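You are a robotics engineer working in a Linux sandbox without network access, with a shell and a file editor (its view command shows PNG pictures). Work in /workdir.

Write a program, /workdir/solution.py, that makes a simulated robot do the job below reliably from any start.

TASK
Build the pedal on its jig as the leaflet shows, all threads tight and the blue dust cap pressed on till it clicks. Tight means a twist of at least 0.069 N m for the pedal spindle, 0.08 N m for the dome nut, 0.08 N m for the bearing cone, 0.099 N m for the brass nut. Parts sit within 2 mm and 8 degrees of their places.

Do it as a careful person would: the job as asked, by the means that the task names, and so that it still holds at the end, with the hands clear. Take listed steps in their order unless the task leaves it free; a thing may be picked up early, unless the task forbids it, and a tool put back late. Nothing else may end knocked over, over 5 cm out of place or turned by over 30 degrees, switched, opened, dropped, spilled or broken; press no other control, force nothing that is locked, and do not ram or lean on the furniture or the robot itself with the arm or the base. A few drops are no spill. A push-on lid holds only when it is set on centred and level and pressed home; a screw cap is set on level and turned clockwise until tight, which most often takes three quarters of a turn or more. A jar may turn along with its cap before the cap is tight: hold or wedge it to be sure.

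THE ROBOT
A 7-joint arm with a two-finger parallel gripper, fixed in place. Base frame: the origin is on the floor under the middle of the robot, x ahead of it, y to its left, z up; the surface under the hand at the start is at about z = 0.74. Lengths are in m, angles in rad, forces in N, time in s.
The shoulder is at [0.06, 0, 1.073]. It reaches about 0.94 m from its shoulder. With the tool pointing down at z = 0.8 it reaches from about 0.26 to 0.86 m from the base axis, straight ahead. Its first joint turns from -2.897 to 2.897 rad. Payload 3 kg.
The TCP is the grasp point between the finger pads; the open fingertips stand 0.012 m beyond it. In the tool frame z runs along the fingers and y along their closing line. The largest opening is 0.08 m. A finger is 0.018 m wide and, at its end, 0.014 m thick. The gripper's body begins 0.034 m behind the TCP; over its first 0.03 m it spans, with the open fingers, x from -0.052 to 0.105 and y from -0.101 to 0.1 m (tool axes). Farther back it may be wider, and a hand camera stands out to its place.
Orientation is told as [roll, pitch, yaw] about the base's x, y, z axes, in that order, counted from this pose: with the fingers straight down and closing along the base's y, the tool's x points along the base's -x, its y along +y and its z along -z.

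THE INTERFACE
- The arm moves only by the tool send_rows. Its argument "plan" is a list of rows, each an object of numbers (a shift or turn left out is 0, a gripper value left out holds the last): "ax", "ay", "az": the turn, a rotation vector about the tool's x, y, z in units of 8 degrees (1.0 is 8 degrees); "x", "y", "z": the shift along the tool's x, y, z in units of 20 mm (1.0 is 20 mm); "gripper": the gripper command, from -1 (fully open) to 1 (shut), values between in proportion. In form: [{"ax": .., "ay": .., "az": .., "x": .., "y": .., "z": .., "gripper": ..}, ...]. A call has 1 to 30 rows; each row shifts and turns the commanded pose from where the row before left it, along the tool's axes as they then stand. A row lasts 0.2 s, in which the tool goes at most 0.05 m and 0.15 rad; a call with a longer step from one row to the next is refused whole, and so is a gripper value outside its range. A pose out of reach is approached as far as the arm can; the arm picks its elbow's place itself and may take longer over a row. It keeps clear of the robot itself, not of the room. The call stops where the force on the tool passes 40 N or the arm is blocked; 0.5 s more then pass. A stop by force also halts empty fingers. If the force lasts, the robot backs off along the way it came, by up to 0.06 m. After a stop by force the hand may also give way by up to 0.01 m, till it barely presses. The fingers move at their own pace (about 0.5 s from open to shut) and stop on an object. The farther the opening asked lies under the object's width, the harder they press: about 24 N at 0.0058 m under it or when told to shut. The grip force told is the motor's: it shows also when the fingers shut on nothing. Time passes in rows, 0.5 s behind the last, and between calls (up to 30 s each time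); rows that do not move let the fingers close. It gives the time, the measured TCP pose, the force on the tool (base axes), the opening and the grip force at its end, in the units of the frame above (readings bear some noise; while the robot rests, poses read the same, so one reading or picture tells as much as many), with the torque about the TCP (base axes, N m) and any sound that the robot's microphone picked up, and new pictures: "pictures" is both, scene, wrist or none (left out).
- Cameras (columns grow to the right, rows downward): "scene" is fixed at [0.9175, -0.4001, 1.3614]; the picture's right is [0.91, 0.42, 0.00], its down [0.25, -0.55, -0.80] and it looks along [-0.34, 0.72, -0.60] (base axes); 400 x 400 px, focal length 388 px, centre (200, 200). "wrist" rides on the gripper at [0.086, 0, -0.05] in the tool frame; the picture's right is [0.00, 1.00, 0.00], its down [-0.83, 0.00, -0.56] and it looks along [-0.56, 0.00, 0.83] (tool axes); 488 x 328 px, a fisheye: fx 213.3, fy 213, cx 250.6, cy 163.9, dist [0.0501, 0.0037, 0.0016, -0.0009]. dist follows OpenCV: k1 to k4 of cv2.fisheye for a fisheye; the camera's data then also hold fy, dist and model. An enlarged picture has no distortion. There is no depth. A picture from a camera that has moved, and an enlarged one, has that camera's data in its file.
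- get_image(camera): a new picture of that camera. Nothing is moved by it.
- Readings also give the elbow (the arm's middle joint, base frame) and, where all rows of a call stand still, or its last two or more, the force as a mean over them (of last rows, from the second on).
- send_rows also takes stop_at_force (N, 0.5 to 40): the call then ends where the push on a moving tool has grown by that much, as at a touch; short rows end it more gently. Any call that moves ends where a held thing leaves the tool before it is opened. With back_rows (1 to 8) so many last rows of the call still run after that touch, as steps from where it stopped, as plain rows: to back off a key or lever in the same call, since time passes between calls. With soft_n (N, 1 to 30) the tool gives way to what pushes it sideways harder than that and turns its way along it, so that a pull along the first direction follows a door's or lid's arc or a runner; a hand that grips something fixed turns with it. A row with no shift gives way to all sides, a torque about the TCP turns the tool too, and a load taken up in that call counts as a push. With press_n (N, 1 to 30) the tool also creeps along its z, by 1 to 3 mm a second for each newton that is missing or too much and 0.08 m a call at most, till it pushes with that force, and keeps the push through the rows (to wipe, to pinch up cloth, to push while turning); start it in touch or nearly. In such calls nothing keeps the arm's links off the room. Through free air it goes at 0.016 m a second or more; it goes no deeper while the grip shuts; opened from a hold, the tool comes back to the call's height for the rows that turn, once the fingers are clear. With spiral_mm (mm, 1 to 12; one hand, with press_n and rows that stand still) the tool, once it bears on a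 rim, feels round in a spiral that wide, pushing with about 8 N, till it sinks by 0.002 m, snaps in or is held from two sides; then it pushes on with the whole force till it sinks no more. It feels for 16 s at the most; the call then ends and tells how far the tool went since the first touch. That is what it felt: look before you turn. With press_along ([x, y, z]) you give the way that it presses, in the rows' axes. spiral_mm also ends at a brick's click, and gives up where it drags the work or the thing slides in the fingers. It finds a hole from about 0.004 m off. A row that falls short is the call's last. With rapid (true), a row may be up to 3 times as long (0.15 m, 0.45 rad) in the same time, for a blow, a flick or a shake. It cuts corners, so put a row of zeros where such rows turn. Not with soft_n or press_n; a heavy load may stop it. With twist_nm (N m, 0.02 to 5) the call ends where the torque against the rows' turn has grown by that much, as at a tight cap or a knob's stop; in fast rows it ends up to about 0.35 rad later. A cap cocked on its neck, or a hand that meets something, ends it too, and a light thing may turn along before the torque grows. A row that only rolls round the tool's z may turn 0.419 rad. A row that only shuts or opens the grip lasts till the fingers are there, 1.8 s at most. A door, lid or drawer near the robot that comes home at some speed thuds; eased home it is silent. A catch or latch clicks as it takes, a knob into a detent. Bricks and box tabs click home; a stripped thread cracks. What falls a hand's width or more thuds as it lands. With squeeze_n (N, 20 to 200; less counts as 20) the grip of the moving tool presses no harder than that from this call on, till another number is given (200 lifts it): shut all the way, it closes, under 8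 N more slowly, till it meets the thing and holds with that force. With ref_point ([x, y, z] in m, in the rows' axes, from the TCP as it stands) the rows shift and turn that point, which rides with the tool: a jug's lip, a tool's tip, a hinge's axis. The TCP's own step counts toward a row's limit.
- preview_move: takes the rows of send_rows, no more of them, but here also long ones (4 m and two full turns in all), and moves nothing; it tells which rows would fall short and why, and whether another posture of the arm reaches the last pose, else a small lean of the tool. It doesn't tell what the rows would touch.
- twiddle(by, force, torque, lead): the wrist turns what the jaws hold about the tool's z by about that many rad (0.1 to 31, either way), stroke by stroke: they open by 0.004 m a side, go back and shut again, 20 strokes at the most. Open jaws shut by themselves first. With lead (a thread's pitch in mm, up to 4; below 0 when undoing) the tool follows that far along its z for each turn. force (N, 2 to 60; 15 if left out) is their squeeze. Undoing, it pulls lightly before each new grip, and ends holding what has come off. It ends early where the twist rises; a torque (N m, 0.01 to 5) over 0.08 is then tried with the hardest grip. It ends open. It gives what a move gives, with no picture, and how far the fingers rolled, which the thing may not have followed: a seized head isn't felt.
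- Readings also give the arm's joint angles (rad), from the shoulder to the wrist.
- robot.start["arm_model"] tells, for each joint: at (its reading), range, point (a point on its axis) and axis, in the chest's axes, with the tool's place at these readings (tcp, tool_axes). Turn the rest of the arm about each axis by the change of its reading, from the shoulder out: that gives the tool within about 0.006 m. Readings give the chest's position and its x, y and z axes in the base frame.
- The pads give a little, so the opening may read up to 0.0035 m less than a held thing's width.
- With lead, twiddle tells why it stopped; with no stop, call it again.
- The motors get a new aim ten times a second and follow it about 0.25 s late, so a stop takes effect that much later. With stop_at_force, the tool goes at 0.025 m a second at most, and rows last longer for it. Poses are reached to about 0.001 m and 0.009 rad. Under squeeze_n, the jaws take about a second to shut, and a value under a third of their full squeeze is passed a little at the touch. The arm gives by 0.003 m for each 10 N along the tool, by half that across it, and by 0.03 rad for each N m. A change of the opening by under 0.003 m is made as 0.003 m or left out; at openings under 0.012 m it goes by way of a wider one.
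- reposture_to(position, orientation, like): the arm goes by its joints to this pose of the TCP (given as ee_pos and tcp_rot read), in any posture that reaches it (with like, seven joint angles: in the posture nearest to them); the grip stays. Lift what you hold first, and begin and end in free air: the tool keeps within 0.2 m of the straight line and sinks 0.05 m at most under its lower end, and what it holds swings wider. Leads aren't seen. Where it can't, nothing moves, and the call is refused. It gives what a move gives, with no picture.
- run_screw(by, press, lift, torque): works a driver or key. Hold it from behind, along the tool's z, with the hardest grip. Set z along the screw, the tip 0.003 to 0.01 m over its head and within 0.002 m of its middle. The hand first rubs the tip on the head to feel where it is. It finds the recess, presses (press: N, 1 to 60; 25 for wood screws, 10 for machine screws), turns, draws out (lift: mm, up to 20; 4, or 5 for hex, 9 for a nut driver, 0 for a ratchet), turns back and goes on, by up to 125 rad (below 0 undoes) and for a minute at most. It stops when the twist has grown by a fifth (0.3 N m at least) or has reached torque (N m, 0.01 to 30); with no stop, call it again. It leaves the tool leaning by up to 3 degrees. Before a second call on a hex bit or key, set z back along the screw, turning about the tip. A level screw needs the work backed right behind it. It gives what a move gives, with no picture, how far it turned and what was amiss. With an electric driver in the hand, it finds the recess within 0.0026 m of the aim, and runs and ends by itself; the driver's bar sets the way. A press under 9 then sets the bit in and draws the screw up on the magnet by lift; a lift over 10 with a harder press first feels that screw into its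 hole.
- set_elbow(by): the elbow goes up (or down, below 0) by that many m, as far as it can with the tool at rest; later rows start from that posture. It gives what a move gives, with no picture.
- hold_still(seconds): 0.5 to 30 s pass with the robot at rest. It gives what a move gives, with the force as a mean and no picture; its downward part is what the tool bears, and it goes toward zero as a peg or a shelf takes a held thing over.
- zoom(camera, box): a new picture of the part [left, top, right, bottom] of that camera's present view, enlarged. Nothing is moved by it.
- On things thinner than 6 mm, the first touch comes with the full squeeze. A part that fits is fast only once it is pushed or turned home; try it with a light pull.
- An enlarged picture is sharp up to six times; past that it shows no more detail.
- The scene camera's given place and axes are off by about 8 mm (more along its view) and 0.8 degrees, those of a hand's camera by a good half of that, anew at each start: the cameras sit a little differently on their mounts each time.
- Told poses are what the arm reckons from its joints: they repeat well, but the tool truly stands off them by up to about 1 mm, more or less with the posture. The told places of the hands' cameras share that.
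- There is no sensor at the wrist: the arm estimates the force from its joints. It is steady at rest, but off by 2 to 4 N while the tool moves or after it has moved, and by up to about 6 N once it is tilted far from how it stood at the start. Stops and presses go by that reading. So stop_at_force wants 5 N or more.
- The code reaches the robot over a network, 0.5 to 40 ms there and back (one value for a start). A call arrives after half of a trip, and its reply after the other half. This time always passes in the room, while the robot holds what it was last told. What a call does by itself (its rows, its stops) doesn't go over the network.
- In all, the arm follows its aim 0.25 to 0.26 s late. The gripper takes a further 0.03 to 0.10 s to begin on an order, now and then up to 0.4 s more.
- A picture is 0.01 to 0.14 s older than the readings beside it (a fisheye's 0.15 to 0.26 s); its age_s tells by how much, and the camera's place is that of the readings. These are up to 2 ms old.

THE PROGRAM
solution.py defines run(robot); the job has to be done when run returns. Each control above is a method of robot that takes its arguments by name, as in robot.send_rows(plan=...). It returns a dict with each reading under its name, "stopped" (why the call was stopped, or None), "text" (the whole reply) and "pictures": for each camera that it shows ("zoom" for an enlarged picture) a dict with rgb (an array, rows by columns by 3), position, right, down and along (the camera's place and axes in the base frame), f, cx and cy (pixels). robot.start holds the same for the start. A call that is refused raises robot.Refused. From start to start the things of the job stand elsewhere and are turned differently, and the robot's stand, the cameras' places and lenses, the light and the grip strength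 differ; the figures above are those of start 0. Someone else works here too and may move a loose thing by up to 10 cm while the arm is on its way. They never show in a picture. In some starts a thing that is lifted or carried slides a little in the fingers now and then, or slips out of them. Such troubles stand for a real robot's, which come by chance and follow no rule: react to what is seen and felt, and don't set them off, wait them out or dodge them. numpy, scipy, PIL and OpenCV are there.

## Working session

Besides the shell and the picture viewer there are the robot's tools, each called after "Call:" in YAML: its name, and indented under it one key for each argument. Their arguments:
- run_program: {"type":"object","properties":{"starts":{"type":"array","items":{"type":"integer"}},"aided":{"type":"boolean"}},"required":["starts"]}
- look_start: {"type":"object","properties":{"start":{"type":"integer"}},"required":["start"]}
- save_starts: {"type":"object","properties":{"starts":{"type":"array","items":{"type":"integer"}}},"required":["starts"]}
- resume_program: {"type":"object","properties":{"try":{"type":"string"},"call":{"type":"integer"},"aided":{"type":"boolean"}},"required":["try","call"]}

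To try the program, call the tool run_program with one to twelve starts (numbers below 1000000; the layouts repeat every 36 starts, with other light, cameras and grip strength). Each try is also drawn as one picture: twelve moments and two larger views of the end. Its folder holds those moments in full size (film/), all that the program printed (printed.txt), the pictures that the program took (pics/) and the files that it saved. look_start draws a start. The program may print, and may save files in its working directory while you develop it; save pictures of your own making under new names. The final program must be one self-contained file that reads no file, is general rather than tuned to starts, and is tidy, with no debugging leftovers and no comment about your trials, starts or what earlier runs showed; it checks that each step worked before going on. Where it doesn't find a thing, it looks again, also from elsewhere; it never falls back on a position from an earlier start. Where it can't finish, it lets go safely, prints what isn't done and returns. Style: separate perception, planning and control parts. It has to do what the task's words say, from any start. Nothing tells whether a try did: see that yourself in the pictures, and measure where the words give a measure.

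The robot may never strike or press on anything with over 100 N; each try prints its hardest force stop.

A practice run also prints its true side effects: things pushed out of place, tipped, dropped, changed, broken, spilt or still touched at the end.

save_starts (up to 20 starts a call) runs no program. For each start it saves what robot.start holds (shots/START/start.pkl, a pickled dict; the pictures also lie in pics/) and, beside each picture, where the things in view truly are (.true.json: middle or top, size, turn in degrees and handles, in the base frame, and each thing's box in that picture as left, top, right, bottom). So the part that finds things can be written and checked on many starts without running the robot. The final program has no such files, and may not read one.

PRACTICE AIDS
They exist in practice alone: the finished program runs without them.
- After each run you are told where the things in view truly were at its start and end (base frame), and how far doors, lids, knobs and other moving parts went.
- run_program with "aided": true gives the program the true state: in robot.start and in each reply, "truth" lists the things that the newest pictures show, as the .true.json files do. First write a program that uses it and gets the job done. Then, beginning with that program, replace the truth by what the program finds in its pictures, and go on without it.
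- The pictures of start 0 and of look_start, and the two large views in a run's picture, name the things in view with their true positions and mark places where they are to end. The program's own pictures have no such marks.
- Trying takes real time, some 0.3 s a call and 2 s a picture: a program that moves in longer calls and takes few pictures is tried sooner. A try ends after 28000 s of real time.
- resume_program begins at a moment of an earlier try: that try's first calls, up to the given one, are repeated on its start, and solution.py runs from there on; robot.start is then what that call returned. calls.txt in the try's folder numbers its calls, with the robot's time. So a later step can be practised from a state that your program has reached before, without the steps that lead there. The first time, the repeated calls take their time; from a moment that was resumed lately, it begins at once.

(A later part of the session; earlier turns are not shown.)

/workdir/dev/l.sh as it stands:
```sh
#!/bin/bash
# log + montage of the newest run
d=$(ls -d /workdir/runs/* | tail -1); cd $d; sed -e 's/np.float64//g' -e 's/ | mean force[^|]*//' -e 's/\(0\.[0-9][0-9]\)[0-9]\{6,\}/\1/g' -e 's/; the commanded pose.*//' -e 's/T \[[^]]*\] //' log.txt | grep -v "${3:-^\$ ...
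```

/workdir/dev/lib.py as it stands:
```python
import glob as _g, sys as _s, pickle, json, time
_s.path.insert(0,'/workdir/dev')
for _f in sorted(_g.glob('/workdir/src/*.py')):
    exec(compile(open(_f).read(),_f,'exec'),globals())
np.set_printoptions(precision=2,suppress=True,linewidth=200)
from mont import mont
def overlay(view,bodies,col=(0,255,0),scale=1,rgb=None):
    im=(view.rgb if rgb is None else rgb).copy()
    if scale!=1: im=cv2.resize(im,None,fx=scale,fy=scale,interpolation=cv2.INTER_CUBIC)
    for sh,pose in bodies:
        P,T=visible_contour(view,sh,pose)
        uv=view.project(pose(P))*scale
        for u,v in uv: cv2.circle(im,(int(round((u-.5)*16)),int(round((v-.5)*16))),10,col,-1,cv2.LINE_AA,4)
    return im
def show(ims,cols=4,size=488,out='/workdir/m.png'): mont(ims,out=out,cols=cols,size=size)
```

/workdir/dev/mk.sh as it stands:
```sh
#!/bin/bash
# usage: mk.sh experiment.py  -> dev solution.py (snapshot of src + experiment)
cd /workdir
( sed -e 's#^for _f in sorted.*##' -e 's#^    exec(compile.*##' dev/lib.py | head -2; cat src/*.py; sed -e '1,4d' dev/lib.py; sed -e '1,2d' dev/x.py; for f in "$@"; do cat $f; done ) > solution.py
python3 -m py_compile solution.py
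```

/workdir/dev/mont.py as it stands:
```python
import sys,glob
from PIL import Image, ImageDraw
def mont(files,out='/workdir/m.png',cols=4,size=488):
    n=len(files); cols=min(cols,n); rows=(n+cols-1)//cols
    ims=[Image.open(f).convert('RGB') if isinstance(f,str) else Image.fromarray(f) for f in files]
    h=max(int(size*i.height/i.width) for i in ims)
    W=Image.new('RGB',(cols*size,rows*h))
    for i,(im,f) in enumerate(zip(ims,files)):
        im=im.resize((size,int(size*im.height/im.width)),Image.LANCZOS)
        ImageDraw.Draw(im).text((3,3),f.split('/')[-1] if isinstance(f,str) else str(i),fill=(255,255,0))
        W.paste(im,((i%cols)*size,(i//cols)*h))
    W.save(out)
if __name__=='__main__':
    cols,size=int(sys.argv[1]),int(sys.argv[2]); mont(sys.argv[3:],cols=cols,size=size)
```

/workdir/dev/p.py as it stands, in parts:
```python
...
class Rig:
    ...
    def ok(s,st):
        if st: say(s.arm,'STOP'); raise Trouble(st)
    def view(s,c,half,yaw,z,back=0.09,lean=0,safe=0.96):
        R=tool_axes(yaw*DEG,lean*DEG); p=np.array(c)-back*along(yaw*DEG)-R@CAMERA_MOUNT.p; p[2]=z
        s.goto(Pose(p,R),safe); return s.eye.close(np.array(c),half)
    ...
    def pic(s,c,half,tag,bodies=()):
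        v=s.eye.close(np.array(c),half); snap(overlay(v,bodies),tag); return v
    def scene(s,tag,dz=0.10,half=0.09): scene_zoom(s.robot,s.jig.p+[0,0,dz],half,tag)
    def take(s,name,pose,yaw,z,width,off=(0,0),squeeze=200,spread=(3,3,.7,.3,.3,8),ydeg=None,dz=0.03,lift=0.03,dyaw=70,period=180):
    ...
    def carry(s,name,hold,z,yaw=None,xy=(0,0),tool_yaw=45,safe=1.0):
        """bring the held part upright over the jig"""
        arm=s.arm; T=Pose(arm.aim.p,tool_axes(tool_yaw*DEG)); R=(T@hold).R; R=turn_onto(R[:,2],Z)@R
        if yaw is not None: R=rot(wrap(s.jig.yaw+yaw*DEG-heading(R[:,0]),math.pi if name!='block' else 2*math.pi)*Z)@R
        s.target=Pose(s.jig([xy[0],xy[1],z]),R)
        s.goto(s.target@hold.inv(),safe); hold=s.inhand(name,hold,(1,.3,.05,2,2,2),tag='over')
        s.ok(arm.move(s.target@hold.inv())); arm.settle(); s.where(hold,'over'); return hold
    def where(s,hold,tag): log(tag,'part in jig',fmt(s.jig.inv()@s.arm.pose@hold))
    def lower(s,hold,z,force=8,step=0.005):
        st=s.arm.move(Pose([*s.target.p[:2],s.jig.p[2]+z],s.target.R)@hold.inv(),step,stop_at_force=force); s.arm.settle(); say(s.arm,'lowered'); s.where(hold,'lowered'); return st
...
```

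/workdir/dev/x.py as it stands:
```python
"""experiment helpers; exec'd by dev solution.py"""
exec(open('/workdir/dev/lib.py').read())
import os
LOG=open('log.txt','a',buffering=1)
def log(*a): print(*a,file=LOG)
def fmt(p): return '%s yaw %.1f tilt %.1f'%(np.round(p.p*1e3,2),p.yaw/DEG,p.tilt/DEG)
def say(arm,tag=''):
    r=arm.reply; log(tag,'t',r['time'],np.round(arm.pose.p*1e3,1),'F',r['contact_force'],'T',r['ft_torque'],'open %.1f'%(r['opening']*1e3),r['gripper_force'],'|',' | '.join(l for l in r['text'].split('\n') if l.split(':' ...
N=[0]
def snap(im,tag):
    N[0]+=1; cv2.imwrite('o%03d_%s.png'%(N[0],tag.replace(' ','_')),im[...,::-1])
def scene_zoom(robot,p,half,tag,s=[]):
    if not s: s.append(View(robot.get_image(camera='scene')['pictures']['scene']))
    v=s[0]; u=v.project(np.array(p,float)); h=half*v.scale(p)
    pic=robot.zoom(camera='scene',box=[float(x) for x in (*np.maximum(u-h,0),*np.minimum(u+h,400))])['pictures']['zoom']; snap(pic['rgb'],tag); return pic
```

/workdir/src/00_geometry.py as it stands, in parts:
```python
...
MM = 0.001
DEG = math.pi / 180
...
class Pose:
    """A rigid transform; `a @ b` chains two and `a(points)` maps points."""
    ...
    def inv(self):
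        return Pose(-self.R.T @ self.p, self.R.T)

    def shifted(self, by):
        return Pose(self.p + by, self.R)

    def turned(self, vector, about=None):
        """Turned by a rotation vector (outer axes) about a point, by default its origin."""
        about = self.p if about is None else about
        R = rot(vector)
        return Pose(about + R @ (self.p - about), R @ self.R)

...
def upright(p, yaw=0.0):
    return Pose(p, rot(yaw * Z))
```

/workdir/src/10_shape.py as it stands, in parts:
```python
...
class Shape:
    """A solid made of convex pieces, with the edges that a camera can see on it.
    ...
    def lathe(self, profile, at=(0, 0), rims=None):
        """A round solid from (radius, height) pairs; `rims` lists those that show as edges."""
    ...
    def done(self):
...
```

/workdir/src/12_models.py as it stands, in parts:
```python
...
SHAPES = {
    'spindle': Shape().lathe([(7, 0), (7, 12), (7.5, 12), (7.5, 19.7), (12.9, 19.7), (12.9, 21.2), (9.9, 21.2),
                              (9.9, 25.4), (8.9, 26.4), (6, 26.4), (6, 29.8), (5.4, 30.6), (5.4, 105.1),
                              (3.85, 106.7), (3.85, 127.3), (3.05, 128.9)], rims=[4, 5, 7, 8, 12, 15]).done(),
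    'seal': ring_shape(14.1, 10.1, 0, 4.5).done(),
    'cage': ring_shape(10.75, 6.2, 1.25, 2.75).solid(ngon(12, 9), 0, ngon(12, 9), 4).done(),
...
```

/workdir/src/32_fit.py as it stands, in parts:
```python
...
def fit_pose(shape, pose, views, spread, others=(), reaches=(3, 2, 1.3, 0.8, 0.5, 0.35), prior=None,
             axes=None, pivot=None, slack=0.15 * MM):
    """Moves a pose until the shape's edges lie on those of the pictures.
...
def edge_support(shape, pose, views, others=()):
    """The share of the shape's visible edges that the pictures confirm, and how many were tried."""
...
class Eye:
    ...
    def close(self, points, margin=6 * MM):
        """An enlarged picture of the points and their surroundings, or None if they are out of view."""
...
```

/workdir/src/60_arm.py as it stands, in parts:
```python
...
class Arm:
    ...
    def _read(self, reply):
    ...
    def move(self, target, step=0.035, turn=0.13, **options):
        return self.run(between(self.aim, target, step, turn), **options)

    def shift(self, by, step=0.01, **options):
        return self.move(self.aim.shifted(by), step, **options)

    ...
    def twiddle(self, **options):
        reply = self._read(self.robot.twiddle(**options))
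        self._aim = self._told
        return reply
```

View /workdir/m.png

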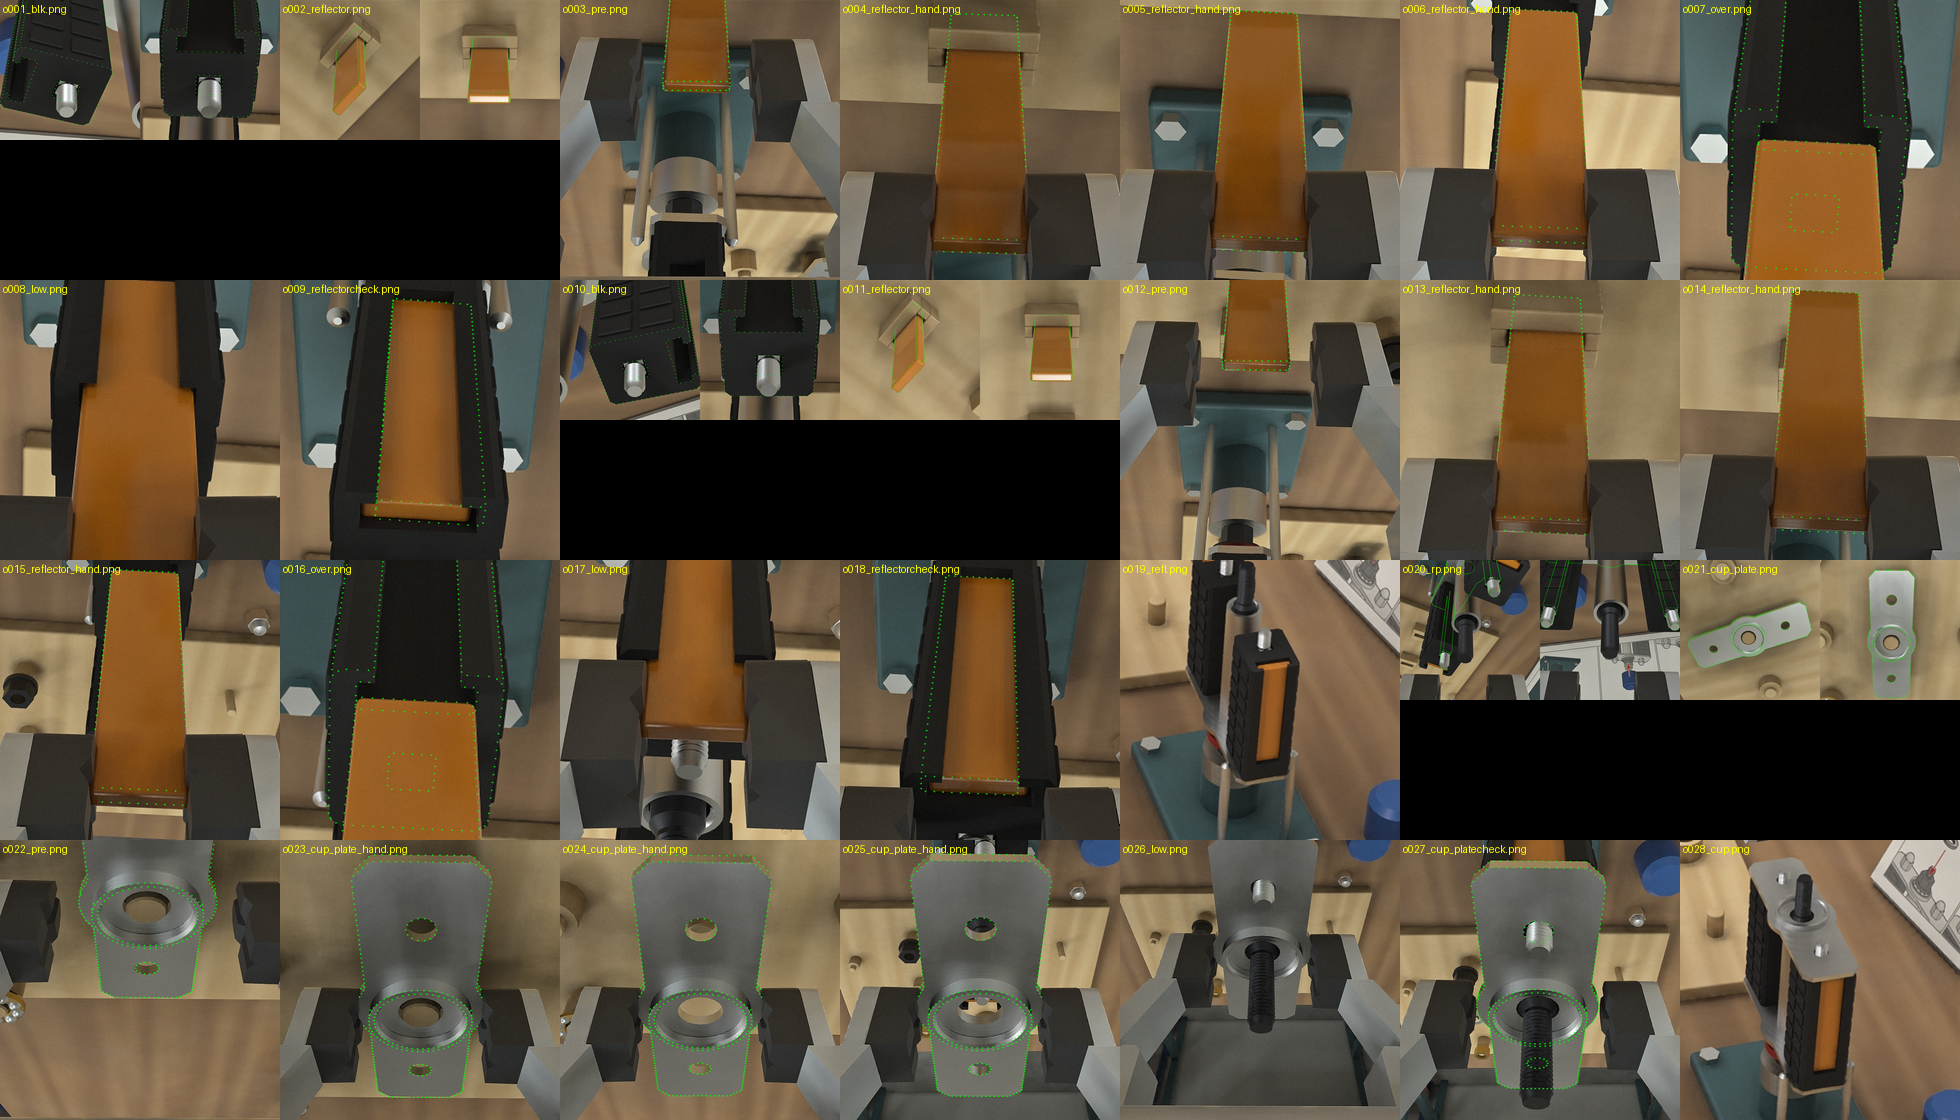

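```bash
cd /workdir
cat >> dev/p.py <<'E'
    def stroke_rows(s,sweep,lead,open_w,n=1):
        g=float(1-open_w/0.04); k=math.ceil(sweep/0.41); a=sweep/k/(8*DEG); dz=lead*sweep/(2*math.pi)/k/20
        rows=([dict(gripper=1.0)]+[dict(az=a,z=dz)]*k+[dict(z=0.0),dict(gripper=g)]+[dict(az=-a)]*k+[dict(z=0.0)])*n
        arm=s.arm; rep=arm._read(s.robot.send_rows(plan=rows,squeeze_n=20,twist_nm=0.15))
        arm._aim=arm._told if rep['stopped'] else arm._aim@Pose([0,0,dz*k*n*0.02])
    def zof(s,name,pose,others=(),tag=None):
        sh=SHAPES[name]; v=s.eye.close(pose(sh.hull),5*MM); best=None
        for a in (0,20,40):
            p=fit_pose(sh,pose.turned(a*DEG*Z),[v],(.1,.1,2,.3,.3,15),others=others,reaches=(1.5,1,.7,.5,.35)); q=edge_support(sh,p,[v],others)[0]
            if best is None or q>best[0]: best=(q,p)
        log(name,'now',fmt(s.jig.inv()@best[1]),'%.2f'%best[0])
        if tag: snap(overlay(v,[(sh,best[1])]),tag)
        return best[1]
E
cat > dev/t6.py <<'E'
def run(robot):
    r=Rig(robot); arm=r.arm; jig=r.jig
    rp=jig@upright([0,0,0.0603],-1.3*DEG)
    for k,(p,a,ty,side) in enumerate((([0.6894,0.337,0.740],16.8,167,1),([0.817,0.24,0.750],30,0,-1))):
        hold=r.take('dome nut',upright(p,a*DEG),ty,0.0135,0.013,ydeg=30,period=60,spread=(2,2,.3,.3,.3,8),dyaw=-50,dz=0.15 if k==0 else 0.04)
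        vs=[r.view(rp([side*0.03,0,0.083]),0.008,y,0.925) for y in (60,135)]
        tip=Shape(0.5).lathe([(2.95,-8),(2.95,-1.2),(2,0)],rims=[2]).done()
        tp=fit_pose(tip,rp@Pose([side*0.03,0,0.0858]),vs,(1,1,.5,.3,.3,.01),reaches=(1.3,1,.7,.5,.35,.3)); snap(np.hstack([overlay(v,[(tip,tp)]) for v in vs]),'tip')
        q=(jig.inv()@tp).p; log('tip',q*1e3)
        hold=r.carry('dome nut',hold,q[2]+0.003,xy=q[:2],tool_yaw=190,safe=0.93)
        r.lower(hold,q[2]-0.010,6,0.002); r.pic(tp.p,0.015,'low'); r.where(hold,'seen')
        nut=arm.pose@hold; start=arm.aim
        for i in range(30):
            if k==0 or i>=5:
                arm.twiddle(by=1.92,lead=1.0,torque=0.1); say(arm,'tw'); done='rose' in arm.reply['text']
                start=start.shifted([0,0,-0.0003]); r.ok(arm.move(start,turn=0.14))
            else:
                r.stroke_rows(1.92,1.0,0.019); say(arm,'own'); done=False; start=start.shifted([0,0,-0.0003])
            if i%2==0 or done: nut=r.zof('dome nut',nut,tag='n' if i%4==0 or done else None)
            if done: break
        r.ok(arm.shift([0,0,0.04]))
    r.scene('nuts',0.13,0.06)
E
dev/mk.sh dev/p.py dev/t6.py
```

```text
(no output)
```

Call:
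resume_program:
  try: "017_start53"
  call: 444

```text
start 53: the program crashed; ended at 644 s after 14 calls; force stops 0; side effects: pedal board is still touched; picture: runs/018_start53/film.png
truly, at the start (base frame, m): red seal ring middle [0.272, 0.425, 0.766], turned -49.0 degrees; ball cage middle [0.312, 0.38, 0.764], turned -49.0 degrees; ball cage middle [0.352, 0.335, 0.764], turned -49.0 degrees; rod plate middle [0.535, 0.25, 0.783], turned 57.0 degrees; pedal barrel middle [0.471, 0.467, 0.785], turned -49.0 degrees; rubber block middle [0.468, 0.342, 0.775], turned -144.0 degrees; amber reflector middle [0.67, 0.257, 0.779], turned -45.0 degrees; rubber block middle [0.622, 0.046, 0.775], turned -105.0 degrees; amber reflector middle [0.711, 0.216, 0.779], turned -45.0 degrees; cup plate middle [0.351, 0.415, 0.767], turned -49.0 degrees; cone washer middle [0.668, 0.173, 0.763], turned -45.0 degrees; pedal spindle middle [0.414, 0.53, 0.816], turned -49.0 degrees; dome nut middle [0.817, 0.24, 0.756], turned -150.0 degrees; dome nut middle [0.689, 0.337, 0.746], turned -163.0 degrees; bearing cone middle [0.627, 0.214, 0.766], turned -45.0 degrees; brass nut middle [0.709, 0.132, 0.763], turned -45.0 degrees
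truly, at the end (base frame, m): ball cage middle [0.352, 0.335, 0.764], turned -49.0 degrees; rod plate middle [0.576, 0.35, 0.843], turned 134.0 degrees; rubber block middle [0.6, 0.326, 0.842], turned -46.0 degrees; amber reflector middle [0.607, 0.32, 0.846], turned -47.0 degrees; rubber block middle [0.553, 0.375, 0.842], turned 137.0 degrees; cone washer middle [0.668, 0.173, 0.763], turned -45.0 degrees; dome nut middle [0.818, 0.24, 0.756], turned -150.0 degrees; dome nut middle [0.689, 0.337, 0.746], turned -163.0 degrees; bearing cone middle [0.627, 0.214, 0.766], turned -45.0 degrees; brass nut middle [0.709, 0.132, 0.763], turned -45.0 degrees; blue dust cap middle [0.659, 0.378, 0.754], turned -74.0 degrees; rubber parts board middle [0.697, 0.202, 0.753], turned -45.0 degrees; pedal leaflet middle [0.753, 0.53, 0.873], turned -35.0 degrees; steel parts board middle [0.383, 0.442, 0.754], turned -49.0 degrees
Traceback (most recent call last):
  File "solution.py", line 967, in run
    hold=r.take('dome nut',upright(p,a*DEG),ty,0.0135,0.013,ydeg=30,period=60,spread=(2,2,.3,.3,.3,8),dyaw=-50,dz=0.15 if k==0 else 0.04)
  File "solution.py", line 928, in take
    arm.grip(min(0.08,width+0.012)); s.ok(arm.move(G.shifted([0,0,dz]))); s.ok(arm.move(G,0.006,stop_at_force=12)); arm.settle(); say(arm,'pre')
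                                                                          ~~~~^^^^^^^^^^^^^^^^^^^^^^^^^^^^^^^^^^^^
  File "solution.py", line 904, in ok
    if st: say(s.arm,'STOP'); raise Trouble(st)
                              ^^^^^^^^^^^^^^^^^
<run_path>.Trouble: stopped in row 25: the force on the tool changed by as much as was asked; the commanded pose now lies on the row's line, as far along as the tool got
```

```bash
cd /workdir; dev/l.sh 7 280 '^pre\|^lifted\|^released\|^repos'
```

```text
dome nut at [690.4  336.84 740.58] yaw 16.9 tilt 0.4 ((0.90), 325)
STOP t 644.1 [690.  338.2 762.6] F [0.6, 0.9, -0.9] open 25.0 0.1 | stopped in row 25: the force on the tool changed by as much as was asked
458 644.1 s send_rows
```

View /workdir/m.png

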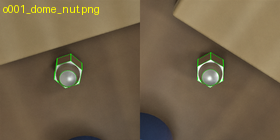

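```bash
cd /workdir; python3 - <<'E'
s=open('/workdir/dev/t6.py').read()
s=s.replace("16.8,167,1)","16.8,137,1)").replace("0.0135,0.013,ydeg=30,","0.0135,0.007,ydeg=30*k,")
open('/workdir/dev/t6.py','w').write(s)
E
dev/mk.sh dev/p.py dev/t6.py
```

```text
(no output)
```

Call:
resume_program:
  try: "017_start53"
  call: 444

```text
start 53: the program ran to its end; ended at 1028 s after 231 calls; force stops 0; side effects: none; picture: runs/019_start53/film.png
truly, at the start (base frame, m): red seal ring middle [0.272, 0.425, 0.766], turned -49.0 degrees; ball cage middle [0.312, 0.38, 0.764], turned -49.0 degrees; ball cage middle [0.352, 0.335, 0.764], turned -49.0 degrees; rod plate middle [0.535, 0.25, 0.783], turned 57.0 degrees; pedal barrel middle [0.471, 0.467, 0.785], turned -49.0 degrees; rubber block middle [0.468, 0.342, 0.775], turned -144.0 degrees; amber reflector middle [0.67, 0.257, 0.779], turned -45.0 degrees; rubber block middle [0.622, 0.046, 0.775], turned -105.0 degrees; amber reflector middle [0.711, 0.216, 0.779], turned -45.0 degrees; cup plate middle [0.351, 0.415, 0.767], turned -49.0 degrees; cone washer middle [0.668, 0.173, 0.763], turned -45.0 degrees; pedal spindle middle [0.414, 0.53, 0.816], turned -49.0 degrees; dome nut middle [0.817, 0.24, 0.756], turned -150.0 degrees; dome nut middle [0.689, 0.337, 0.746], turned -163.0 degrees; bearing cone middle [0.627, 0.214, 0.766], turned -45.0 degrees; brass nut middle [0.709, 0.132, 0.763], turned -45.0 degrees
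truly, at the end (base frame, m): red seal ring middle [0.576, 0.35, 0.798], turned -58.0 degrees; ball cage middle [0.352, 0.335, 0.764], turned -49.0 degrees; rod plate middle [0.577, 0.351, 0.843], turned 65.0 degrees; pedal barrel middle [0.577, 0.35, 0.842], turned -111.0 degrees; rubber block middle [0.563, 0.32, 0.842], turned -115.0 degrees; amber reflector middle [0.559, 0.311, 0.846], turned -115.0 degrees; rubber block middle [0.591, 0.381, 0.842], turned 65.0 degrees; amber reflector middle [0.595, 0.391, 0.846], turned 65.0 degrees; cup plate middle [0.576, 0.35, 0.88], turned -116.0 degrees; cone washer middle [0.668, 0.173, 0.763], turned -45.0 degrees; pedal spindle middle [0.576, 0.35, 0.839], turned -38.0 degrees; dome nut middle [0.564, 0.323, 0.886], turned -119.0 degrees; bearing cone middle [0.627, 0.214, 0.766], turned -45.0 degrees; brass nut middle [0.709, 0.132, 0.763], turned -45.0 degrees; blue dust cap middle [0.659, 0.378, 0.754], turned -74.0 degrees; steel parts board middle [0.383, 0.442, 0.754], turned -49.0 degrees
```

```bash
cd /workdir; dev/l.sh 7 280 '^pre\|^lifted\|^released\|^repos'
```

```text
dome nut at [690.31 336.79 740.55] yaw 16.9 tilt 0.3 ((0.87), 334)
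closed t 645.4 [689.6 338.1 753.1] F [2.2, 0.1, -1.3] open 11.7 42.0
dome nut in hand closed [ 2.05 -0.01 12.49] [0.04 2.68 0.22] was [ 1.37  0.   12.54] ((0.56), 114)
dome nut in hand lifted [ 1.33 -0.04 12.59] [ 0.05 -2.97  0.14] was [ 2.05 -0.01 12.49] ((0.88), 114)
tip [ 29.83  -0.43 146.42]
dome nut in hand over [ 2.09  0.16 12.51] [-0.54  2.97  2.01] was [ 1.33 -0.04 12.59] ((0.57), 96)
over part in jig [ 30.47  -0.14 149.64] yaw 114.3 tilt 0.1
lowered t 671.1 [596.5 328.  898.6] F [1.6, -1.1, -0.5] open 10.2 41.8
lowered part in jig [ 29.95  -0.73 145.74] yaw 114.3 tilt 0.1
seen part in jig [ 29.62  -0.63 145.9 ] yaw 114.2 tilt 0.1
tw t 678.0 [598.3 329.2 898.1] F [1.0, 1.1, -2.5] open 18.6 0.1| fingers rolled: 1.92 | strokes: 2
dome nut now [ 29.54  -0.68 144.92] yaw 156.5 tilt 0.2 0.81
tw t 689.5 [598.2 328.6 897.5] F [0.5, -0.2, -2.1] open 18.6 0.0| fingers rolled: 1.92 | strokes: 2
tw t 700.0 [598.6 329.2 897.4] F [0.9, 0.5, -1.5] open 18.6 0.0| fingers rolled: 1.92 | strokes: 2
dome nut now [ 29.64  -0.81 144.01] yaw -144.0 tilt 0.1 0.63
tw t 711.9 [597.4 328.5 897.5] F [-0.5, 0.1, -2.8] open 18.7 0.1| fingers rolled: 1.92 | strokes: 2
tw t 722.3 [598.4 328.4 897.6] F [0.9, 1.7, -0.6] open 18.7 0.0| fingers rolled: 1.92 | strokes: 2
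dome nut now [ 29.67  -0.92 143.09] yaw -89.3 tilt 0.2 0.62
tw t 733.9 [598.1 329.3 895.3] F [1.2, 0.8, -1.0] open 18.7 0.0| fingers rolled: 1.92 | strokes: 2
tw t 744.3 [598.  329.  896.6] F [1.9, 1.7, 0.1] open 18.7 0.1| fingers rolled: 1.92 | strokes: 2
dome nut now [ 29.74  -1.02 142.53] yaw -83.4 tilt 0.1 0.69
tw t 755.8 [598.3 329.  896.3] F [0.7, 1.0, -0.4] open 18.6 0.1| fingers rolled: 1.92 | strokes: 2
tw t 766.5 [597.4 329.  896.7] F [0.5, -1.3, -1.0] open 18.6 0.0| fingers rolled: 1.92 | strokes: 2
dome nut now [ 29.68  -1.02 141.76] yaw -82.8 tilt 0.1 0.82
tw t 778.6 [597.4 328.9 895.2] F [0.3, -0.8, -1.8] open 18.7 0.1| fingers rolled: 1.92 | strokes: 2
tw t 789.1 [597.5 328.8 895.3] F [0.3, 0.5, -0.8] open 18.7 0.2| fingers rolled: 1.92 | strokes: 2
dome nut now [ 29.72  -1.13 141.26] yaw -36.7 tilt 0.1 0.45
tw t 800.9 [597.5 329.3 895.2] F [0.8, 1.9, -0.9] open 18.7 0.0| fingers rolled: 1.92 | strokes: 2
tw t 811.4 [598.2 328.9 896. ] F [-0.8, 0.5, -2.1] open 18.4 0.0| fingers rolled: 1.92 | strokes: 2
dome nut now [ 29.77  -1.23 140.73] yaw -23.7 tilt 0.2 0.65
tw t 822.9 [597.7 328.3 895.5] F [0.8, 0.3, -2.9] open 18.4 0.2| fingers rolled: 1.92 | strokes: 2
tw t 833.6 [597.9 327.8 895.1] F [0.5, 0.0, -2.1] open 18.4 0.0| fingers rolled: 1.92 | strokes: 2
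dome nut now [ 29.82  -1.25 140.92] yaw 31.5 tilt 0.3 0.53
tw t 845.5 [601.8 325.2 894.3] F [4.0, -2.7, -1.6] open 18.4 0.1| fingers rolled: 1.92 | strokes: 2
tw t 856.2 [600.6 324.9 894.1] F [1.5, -1.0, -0.3] open 18.6 0.0| fingers rolled: 1.92 | strokes: 2
dome nut now [ 29.81  -1.27 140.16] yaw 30.2 tilt 0.8 0.66
tw t 872.3 [602.7 328.6 893.1] F [0.9, 2.0, -2.5] open 18.6 0.0| fingers rolled: 0.384 | strokes: 2 | stopped: the twist at the wrist rose to the torque asked for
dome nut now [ 29.73  -1.31 140.56] yaw 51.8 tilt 0.8 0.64
dome nut at [818.24 239.66 750.02] yaw 29.7 tilt 0.4 ((0.91), 307)
closed t 896.9 [817.8 239.9 763.8] F [1.5, -0.9, -2.3] open 10.2 42.0
dome nut in hand closed [-1.   -0.04 13.5 ] [-0.06  0.84 -0.12] was [-0.65  0.   13.45] ((0.63), 81)
dome nut in hand lifted [-0.88 -0.03 13.58] [0.14 3.23 0.02] was [-1.   -0.04 13.5 ] ((0.54), 81)
tip [-30.13  -0.11 146.32]
dome nut in hand over [-0.88  0.   13.63] [-0.14  0.39  0.21] was [-0.88 -0.03 13.58] ((0.60), 82)
over part in jig [-30.4   -0.3  149.37] yaw -94.8 tilt 0.1
lowered t 921.9 [557.6 371.8 900.4] F [0.7, 0.7, -1.0] open 10.2 42.3
lowered part in jig [-30.4   -0.01 146.57] yaw -94.9 tilt 0.1
seen part in jig [-30.31   0.01 146.6 ] yaw -94.9 tilt 0.1
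own t 926.3 [558.  371.  900.2] F [0.7, 0.6, -2.3] open 18.6 0.0 | heard: thud
dome nut now [-30.31   0.01 145.54] yaw -76.2 tilt 0.1 0.21
own t 929.0 [557.7 371.5 900.2] F [1.0, -0.3, -1.9] open 0.0 14.9 | stopped in row 3: the torque grew by the amount asked
own t 933.0 [558.3 371.3 899.5] F [0.8, 0.1, -1.9] open 19.0 0.1 | 
dome nut now [-30.31   0.01 145.75] yaw -74.3 tilt 0.2 0.17
own t 939.0 [557.8 371.6 898.8] F [0.2, 1.7, -1.2] open 19.0 0.0 | 
own t 943.9 [557.9 371.2 898.9] F [2.5, -1.4, -1.5] open 19.0 0.1 | 
dome nut now [-30.32   0.03 146.35] yaw -59.2 tilt 0.1 0.19
tw t 947.6 [557.7 371.3 898.4] F [2.5, -1.2, -1.7] open 0.0 8.4| fingers rolled: 0.0 | strokes: 0 | stopped: the jaws are shut, and hold nothing
tw t 950.6 [557.7 371.5 898.5] F [-0.3, 0.0, -1.3] open 0.0 8.1| fingers rolled: 0.0 | strokes: 0 | stopped: the jaws are shut, and hold nothing
dome nut now [-30.32   0.03 146.35] yaw -59.2 tilt 0.1 0.00
tw t 954.4 [557.7 371.5 898.5] F [-0.2, 0.0, -1.2] open 0.0 8.2| fingers rolled: 0.0 | strokes: 0 | stopped: the jaws are shut, and hold nothing
tw t 957.1 [557.8 371.4 898.5] F [1.0, -0.8, -1.5] open 0.0 8.1| fingers rolled: 0.0 | strokes: 0 | stopped: the jaws are shut, and hold nothing
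dome nut now [-30.32   0.03 146.35] yaw -59.2 tilt 0.1 0.00
tw t 960.9 [557.9 371.3 897. ] F [1.4, 1.0, -2.0] open 0.0 8.1| fingers rolled: 0.0 | strokes: 0 | stopped: the jaws are shut, and hold nothing
tw t 963.6 [557.7 371.5 897.6] F [2.0, 0.5, -1.2] open 0.0 8.1| fingers rolled: 0.0 | strokes: 0 | stopped: the jaws are shut, and hold nothing
dome nut now [-30.32   0.03 146.35] yaw -59.2 tilt 0.1 0.00
tw t 967.4 [557.9 371.4 896.8] F [2.4, 1.1, -1.9] open 0.0 8.0| fingers rolled: 0.0 | strokes: 0 | stopped: the jaws are shut, and hold nothing
tw t 970.2 [558.  371.3 896.7] F [1.9, -0.4, -1.1] open 0.0 8.0| fingers rolled: 0.0 | strokes: 0 | stopped: the jaws are shut, and hold nothing
dome nut now [-30.32   0.03 146.35] yaw -59.2 tilt 0.1 0.00
tw t 974.0 [557.5 371.9 896.9] F [0.4, 0.2, 0.9] open 0.0 8.7| fingers rolled: 0.0 | strokes: 0 | stopped: the jaws are shut, and hold nothing
tw t 976.8 [557.9 371.2 895.7] F [1.0, 2.2, -1.9] open 0.0 8.0| fingers rolled: 0.0 | strokes: 0 | stopped: the jaws are shut, and hold nothing
dome nut now [-30.32   0.03 146.35] yaw -59.2 tilt 0.1 0.00
tw t 980.6 [557.6 371.9 895.4] F [-0.6, 1.0, -0.8] open 0.0 7.8| fingers rolled: 0.0 | strokes: 0 | stopped: the jaws are shut, and hold nothing
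tw t 983.3 [557.9 371.1 896.7] F [0.9, 0.5, -2.5] open 0.0 8.1| fingers rolled: 0.0 | strokes: 0 | stopped: the jaws are shut, and hold nothing
dome nut now [-30.32   0.03 146.35] yaw -59.2 tilt 0.1 0.00
tw t 987.1 [557.3 371.9 894.8] F [0.8, -0.4, -0.9] open 0.0 8.3| fingers rolled: 0.0 | strokes: 0 | stopped: the jaws are shut, and hold nothing
tw t 989.8 [558.1 371.  894.9] F [0.3, -0.3, -1.3] open 0.0 7.9| fingers rolled: 0.0 | strokes: 0 | stopped: the jaws are shut, and hold nothing
dome nut now [-30.32   0.03 146.35] yaw -59.2 tilt 0.1 0.00
tw t 993.6 [558.  371.3 894.7] F [0.3, 1.6, -0.4] open 0.0 7.9| fingers rolled: 0.0 | strokes: 0 | stopped: the jaws are shut, and hold nothing
tw t 996.3 [558.1 372.  894.6] F [0.7, 1.8, -1.9] open 0.0 7.8| fingers rolled: 0.0 | strokes: 0 | stopped: the jaws are shut, and hold nothing
dome nut now [-30.32   0.03 146.35] yaw -59.2 tilt 0.1 0.00
tw t 1000.1 [558.  372.  894.2] F [0.4, -0.2, -1.3] open 0.0 8.3| fingers rolled: 0.0 | strokes: 0 | stopped: the jaws are shut, and hold nothing
tw t 1002.9 [557.7 370.9 893.5] F [0.5, 1.5, -2.1] open 0.0 8.4| fingers rolled: 0.0 | strokes: 0 | stopped: the jaws are shut, and hold nothing
dome nut now [-30.32   0.03 146.35] yaw -59.2 tilt 0.1 0.00
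tw t 1006.6 [557.2 371.7 893.4] F [1.1, 1.0, -1.4] open 0.0 7.6| fingers rolled: 0.0 | strokes: 0 | stopped: the jaws are shut, and hold nothing
tw t 1009.4 [558.  372.3 893.4] F [2.2, 0.9, -1.8] open 0.0 8.5| fingers rolled: 0.0 | strokes: 0 | stopped: the jaws are shut, and hold nothing
dome nut now [-30.32   0.03 146.35] yaw -59.2 tilt 0.1 0.00
tw t 1013.2 [557.7 371.  893.1] F [2.2, 1.1, -1.7] open 0.0 8.2| fingers rolled: 0.0 | strokes: 0 | stopped: the jaws are shut, and hold nothing
tw t 1015.9 [558.6 371.5 893. ] F [-0.9, 0.2, -0.7] open 0.0 8.4| fingers rolled: 0.0 | strokes: 0 | stopped: the jaws are shut, and hold nothing
dome nut now [-30.32   0.03 146.26] yaw -59.2 tilt 0.1 0.12
tw t 1019.7 [557.5 371.7 892.9] F [1.4, 0.4, 0.0] open 0.0 8.2| fingers rolled: 0.0 | strokes: 0 | stopped: the jaws are shut, and hold nothing
tw t 1022.4 [558.1 371.1 892.9] F [0.6, 0.5, -1.1] open 0.0 7.7| fingers rolled: 0.0 | strokes: 0 | stopped: the jaws are shut, and hold nothing
dome nut now [-30.32   0.03 146.05] yaw -19.2 tilt 0.1 0.17
tw t 1026.3 [557.5 372.  892.6] F [1.3, 1.0, 0.3] open 0.0 8.2| fingers rolled: 0.0 | strokes: 0 | stopped: the jaws are shut, and hold nothing
675 1028.3 s zoom
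```

View /workdir/m.png

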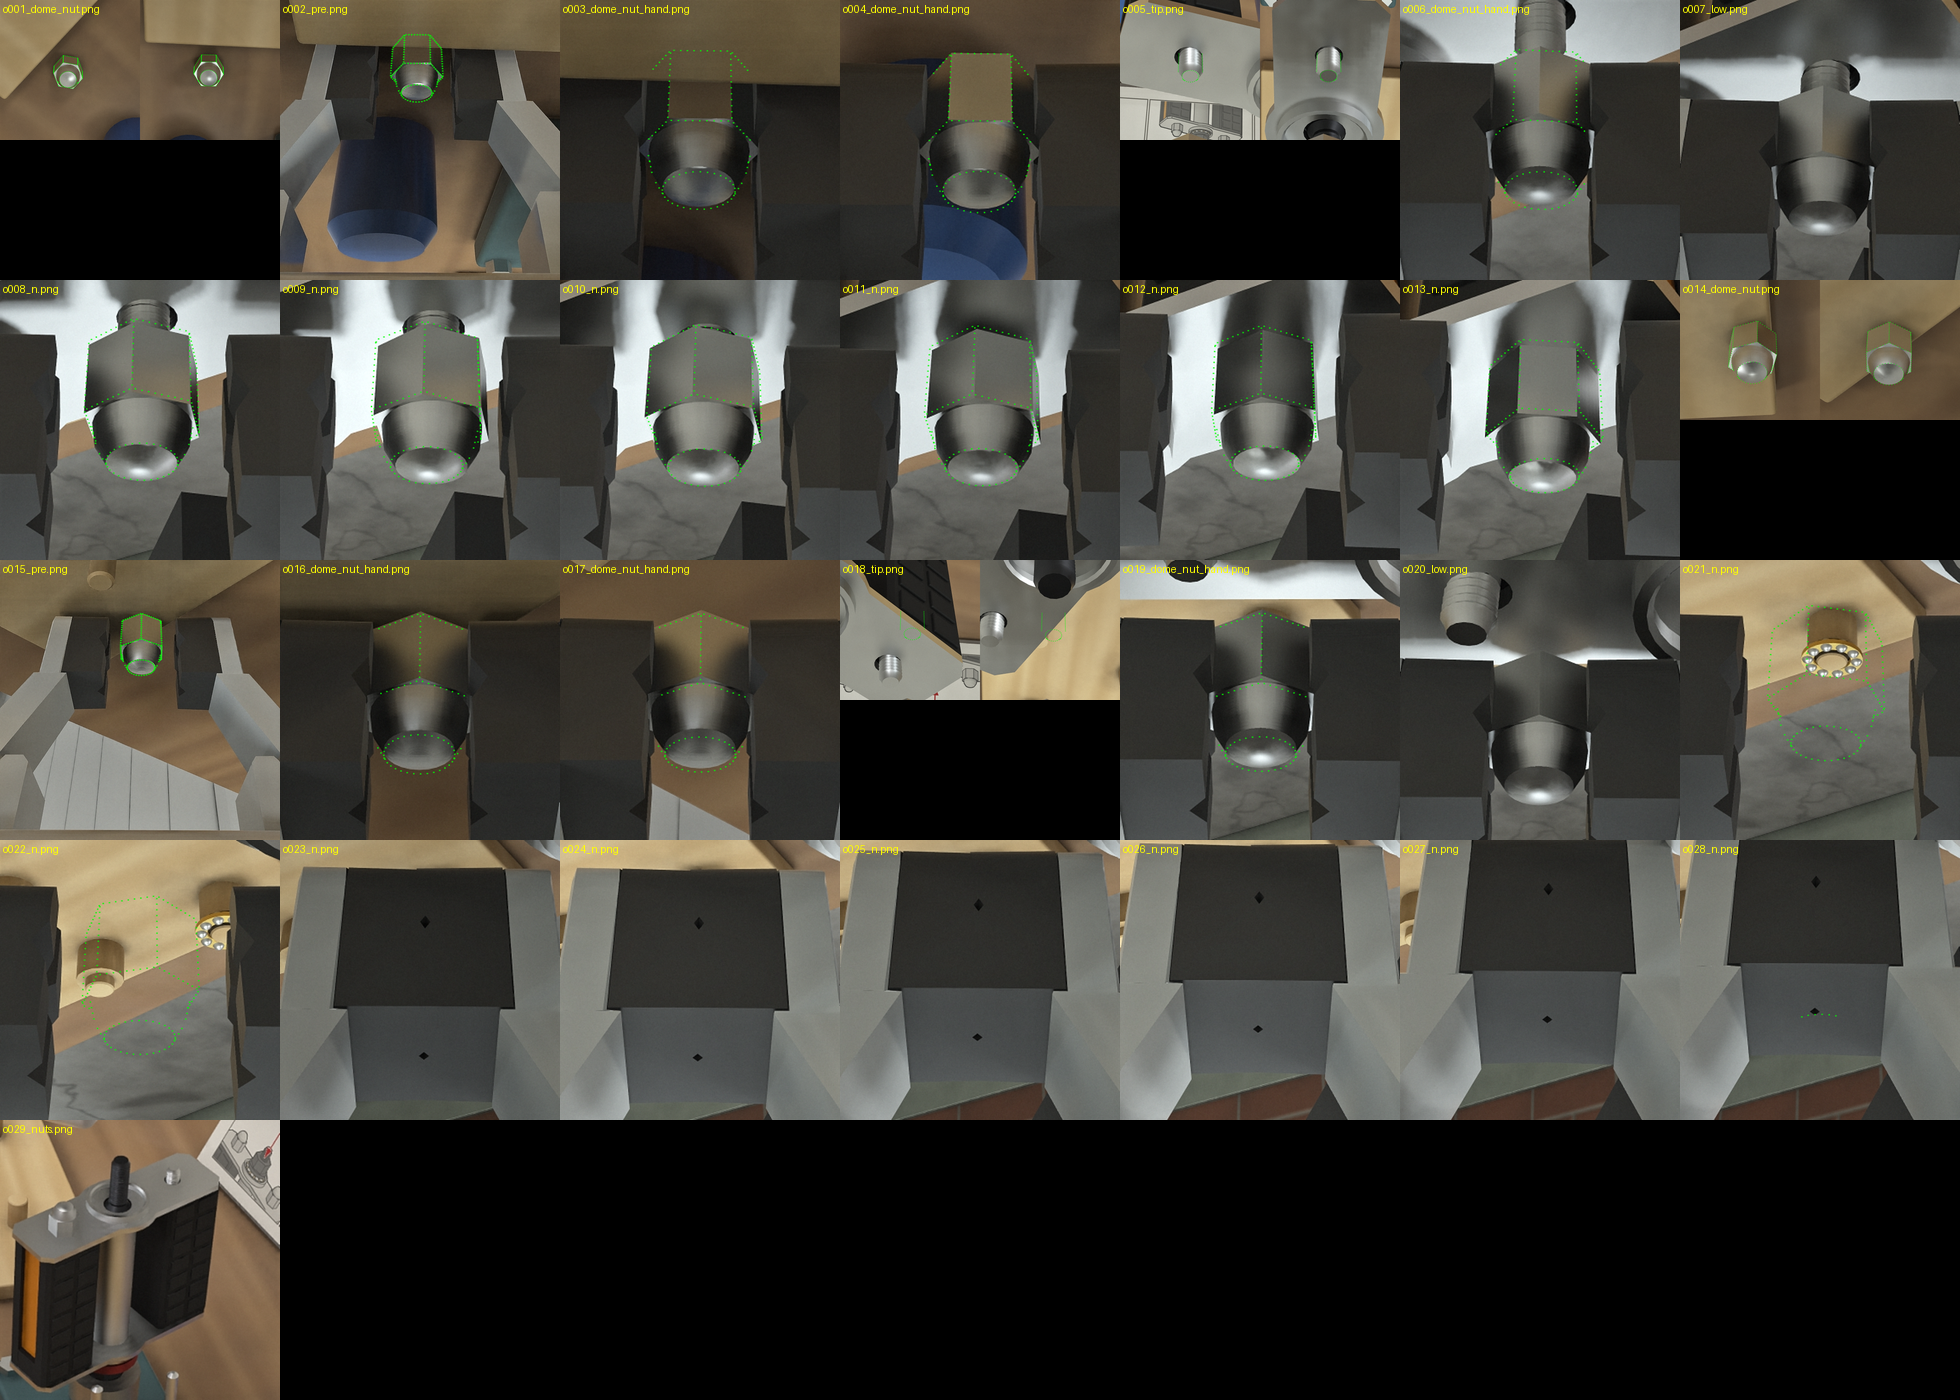

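```bash
cd /workdir/runs/019_start53; ls film | tr '\n' ' '; awk '$2>830 && $2<925' calls.txt | tr '\n' ';'; ls pics | grep png | tr '\n' ' ' | cut -c1-900
```

```text
00_622s.png 01_655s.png 02_690s.png 03_727s.png 04_767s.png 05_811s.png 06_856s.png 07_902s.png 08_951s.png 09_1001s.png 10_1028s.png 11_1028s.png 530 833.6 s twiddle;531 837.0 s send_rows;532 838.0 s hold_still;533 838.0 s zoom;534 845.5 s twiddle;535 848.8 s send_rows;536 856.2 s twiddle;537 859.5 s send_rows;538 860.5 s hold_still;539 860.5 s zoom;540 872.3 s twiddle;541 873.6 s send_rows;542 874.6 s hold_still;543 874.6 s zoom;544 876.0 s send_rows;545 877.1 s send_rows;546 877.8 s send_rows;547 883.6 s reposture_to;548 884.3 s send_rows;549 886.0 s send_rows;550 887.0 s hold_still;551 887.1 s zoom;552 889.0 s send_rows;553 889.7 s send_rows;554 890.7 s hold_still;555 890.8 s zoom;556 891.9 s send_rows;557 892.6 s send_rows;558 894.9 s send_rows;559 895.9 s hold_still;560 895.9 s zoom;561 896.9 s send_rows;562 897.9 s hold_still;563 897.9 s zoom;564 899.7 s send_rows;565 900.7 s hold_still;566 900.7 s zoom;567 902.4 s send_rows;568 904.8 s send_rows;569 905.7 s send_rows;570 906.7 s hold_still;571 906.8 s zoom;572 907.7 s send_rows;573 910.3 s reposture_to;574 911.0 s send_rows;575 912.0 s send_rows;576 913.0 s hold_still;577 913.0 s zoom;578 913.8 s send_rows;579 915.9 s send_rows;580 916.6 s send_rows;581 917.6 s hold_still;582 917.6 s zoom;583 918.4 s send_rows;584 919.4 s hold_still;585 920.9 s send_rows;586 921.9 s hold_still;587 922.0 s zoom;482_wrist.png 488_zoom.png 492_zoom.png 497_zoom.png 500_zoom.png 503_zoom.png 509_zoom.png 514_zoom.png 520_zoom.png 525_zoom.png 529_zoom.png 536_zoom.png 543_zoom.png 549_zoom.png 556_zoom.png 562_zoom.png 569_zoom.png 575_zoom.png 582_zoom.png 586_zoom.png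 594_zoom.png 598_zoom.png 603_zoom.png 606_zoom.png 609_zoom.png 615_zoom.png 621_zoom.png 626_zoom.png 631_zoom.png 634_zoom.png 638_zoom.png 642_zoom.png 649_zoom.png 655_zoom.png 661_zoom.png 667_zoom.png 673_zoom.png 679_zoom.png 685_zoom.png 691_zoom.png 698_zoom.png 704_zoom.png 710_zoom.png 716_zoom.png 720_scene.png 721_zoom.png 
```

View /workdir/runs/019_start53/film.png

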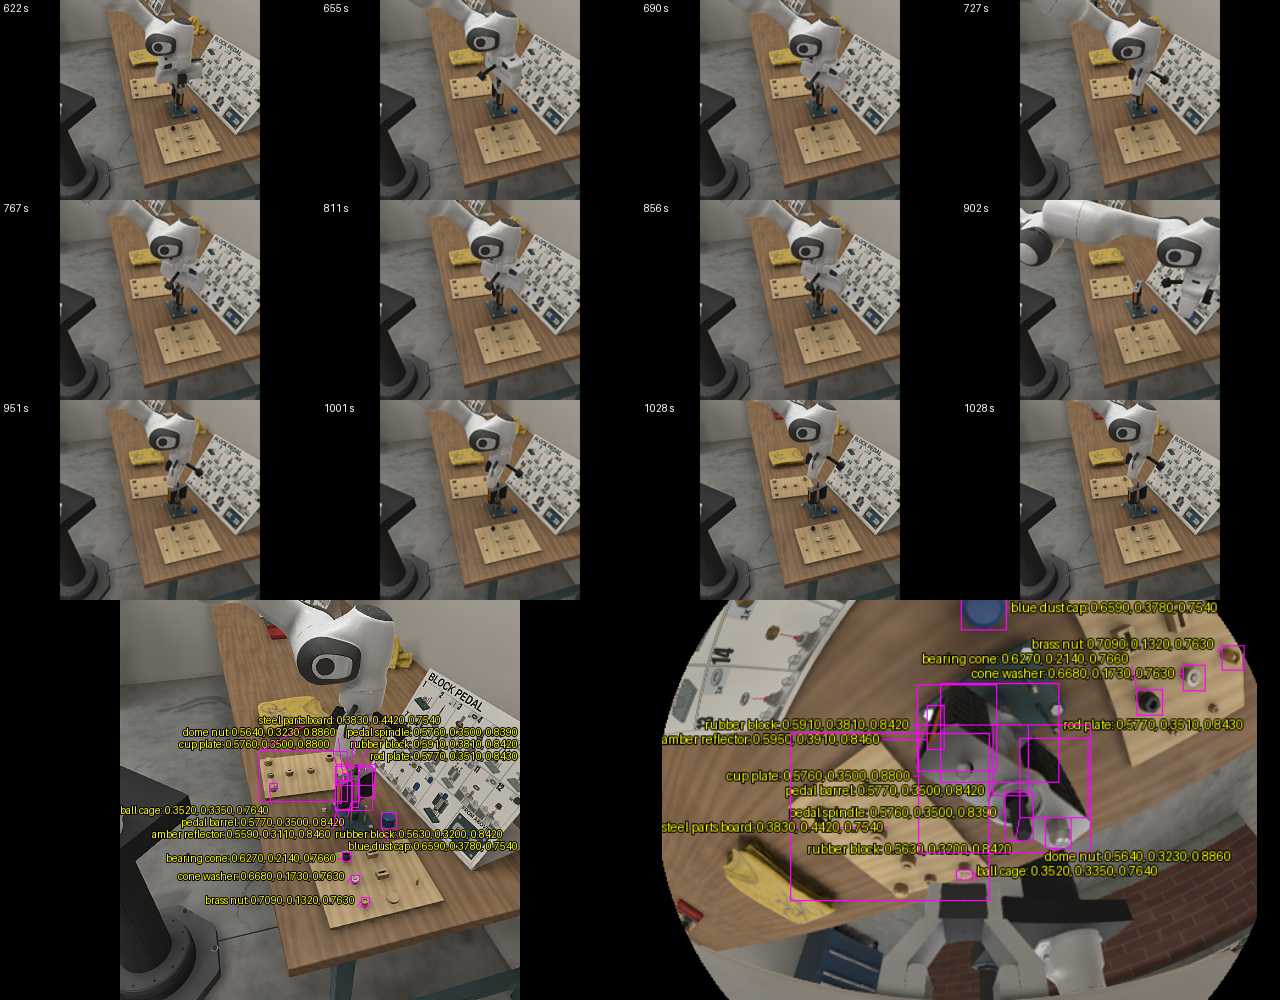

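```bash
cd /workdir/runs/019_start53/pics; python3 ../../../dev/mont.py 4 488 509_zoom.png 569_zoom.png 575_zoom.png 582_zoom.png 586_zoom.png 615_zoom.png 621_zoom.png 721_zoom.png
```

```text
(no output)
```

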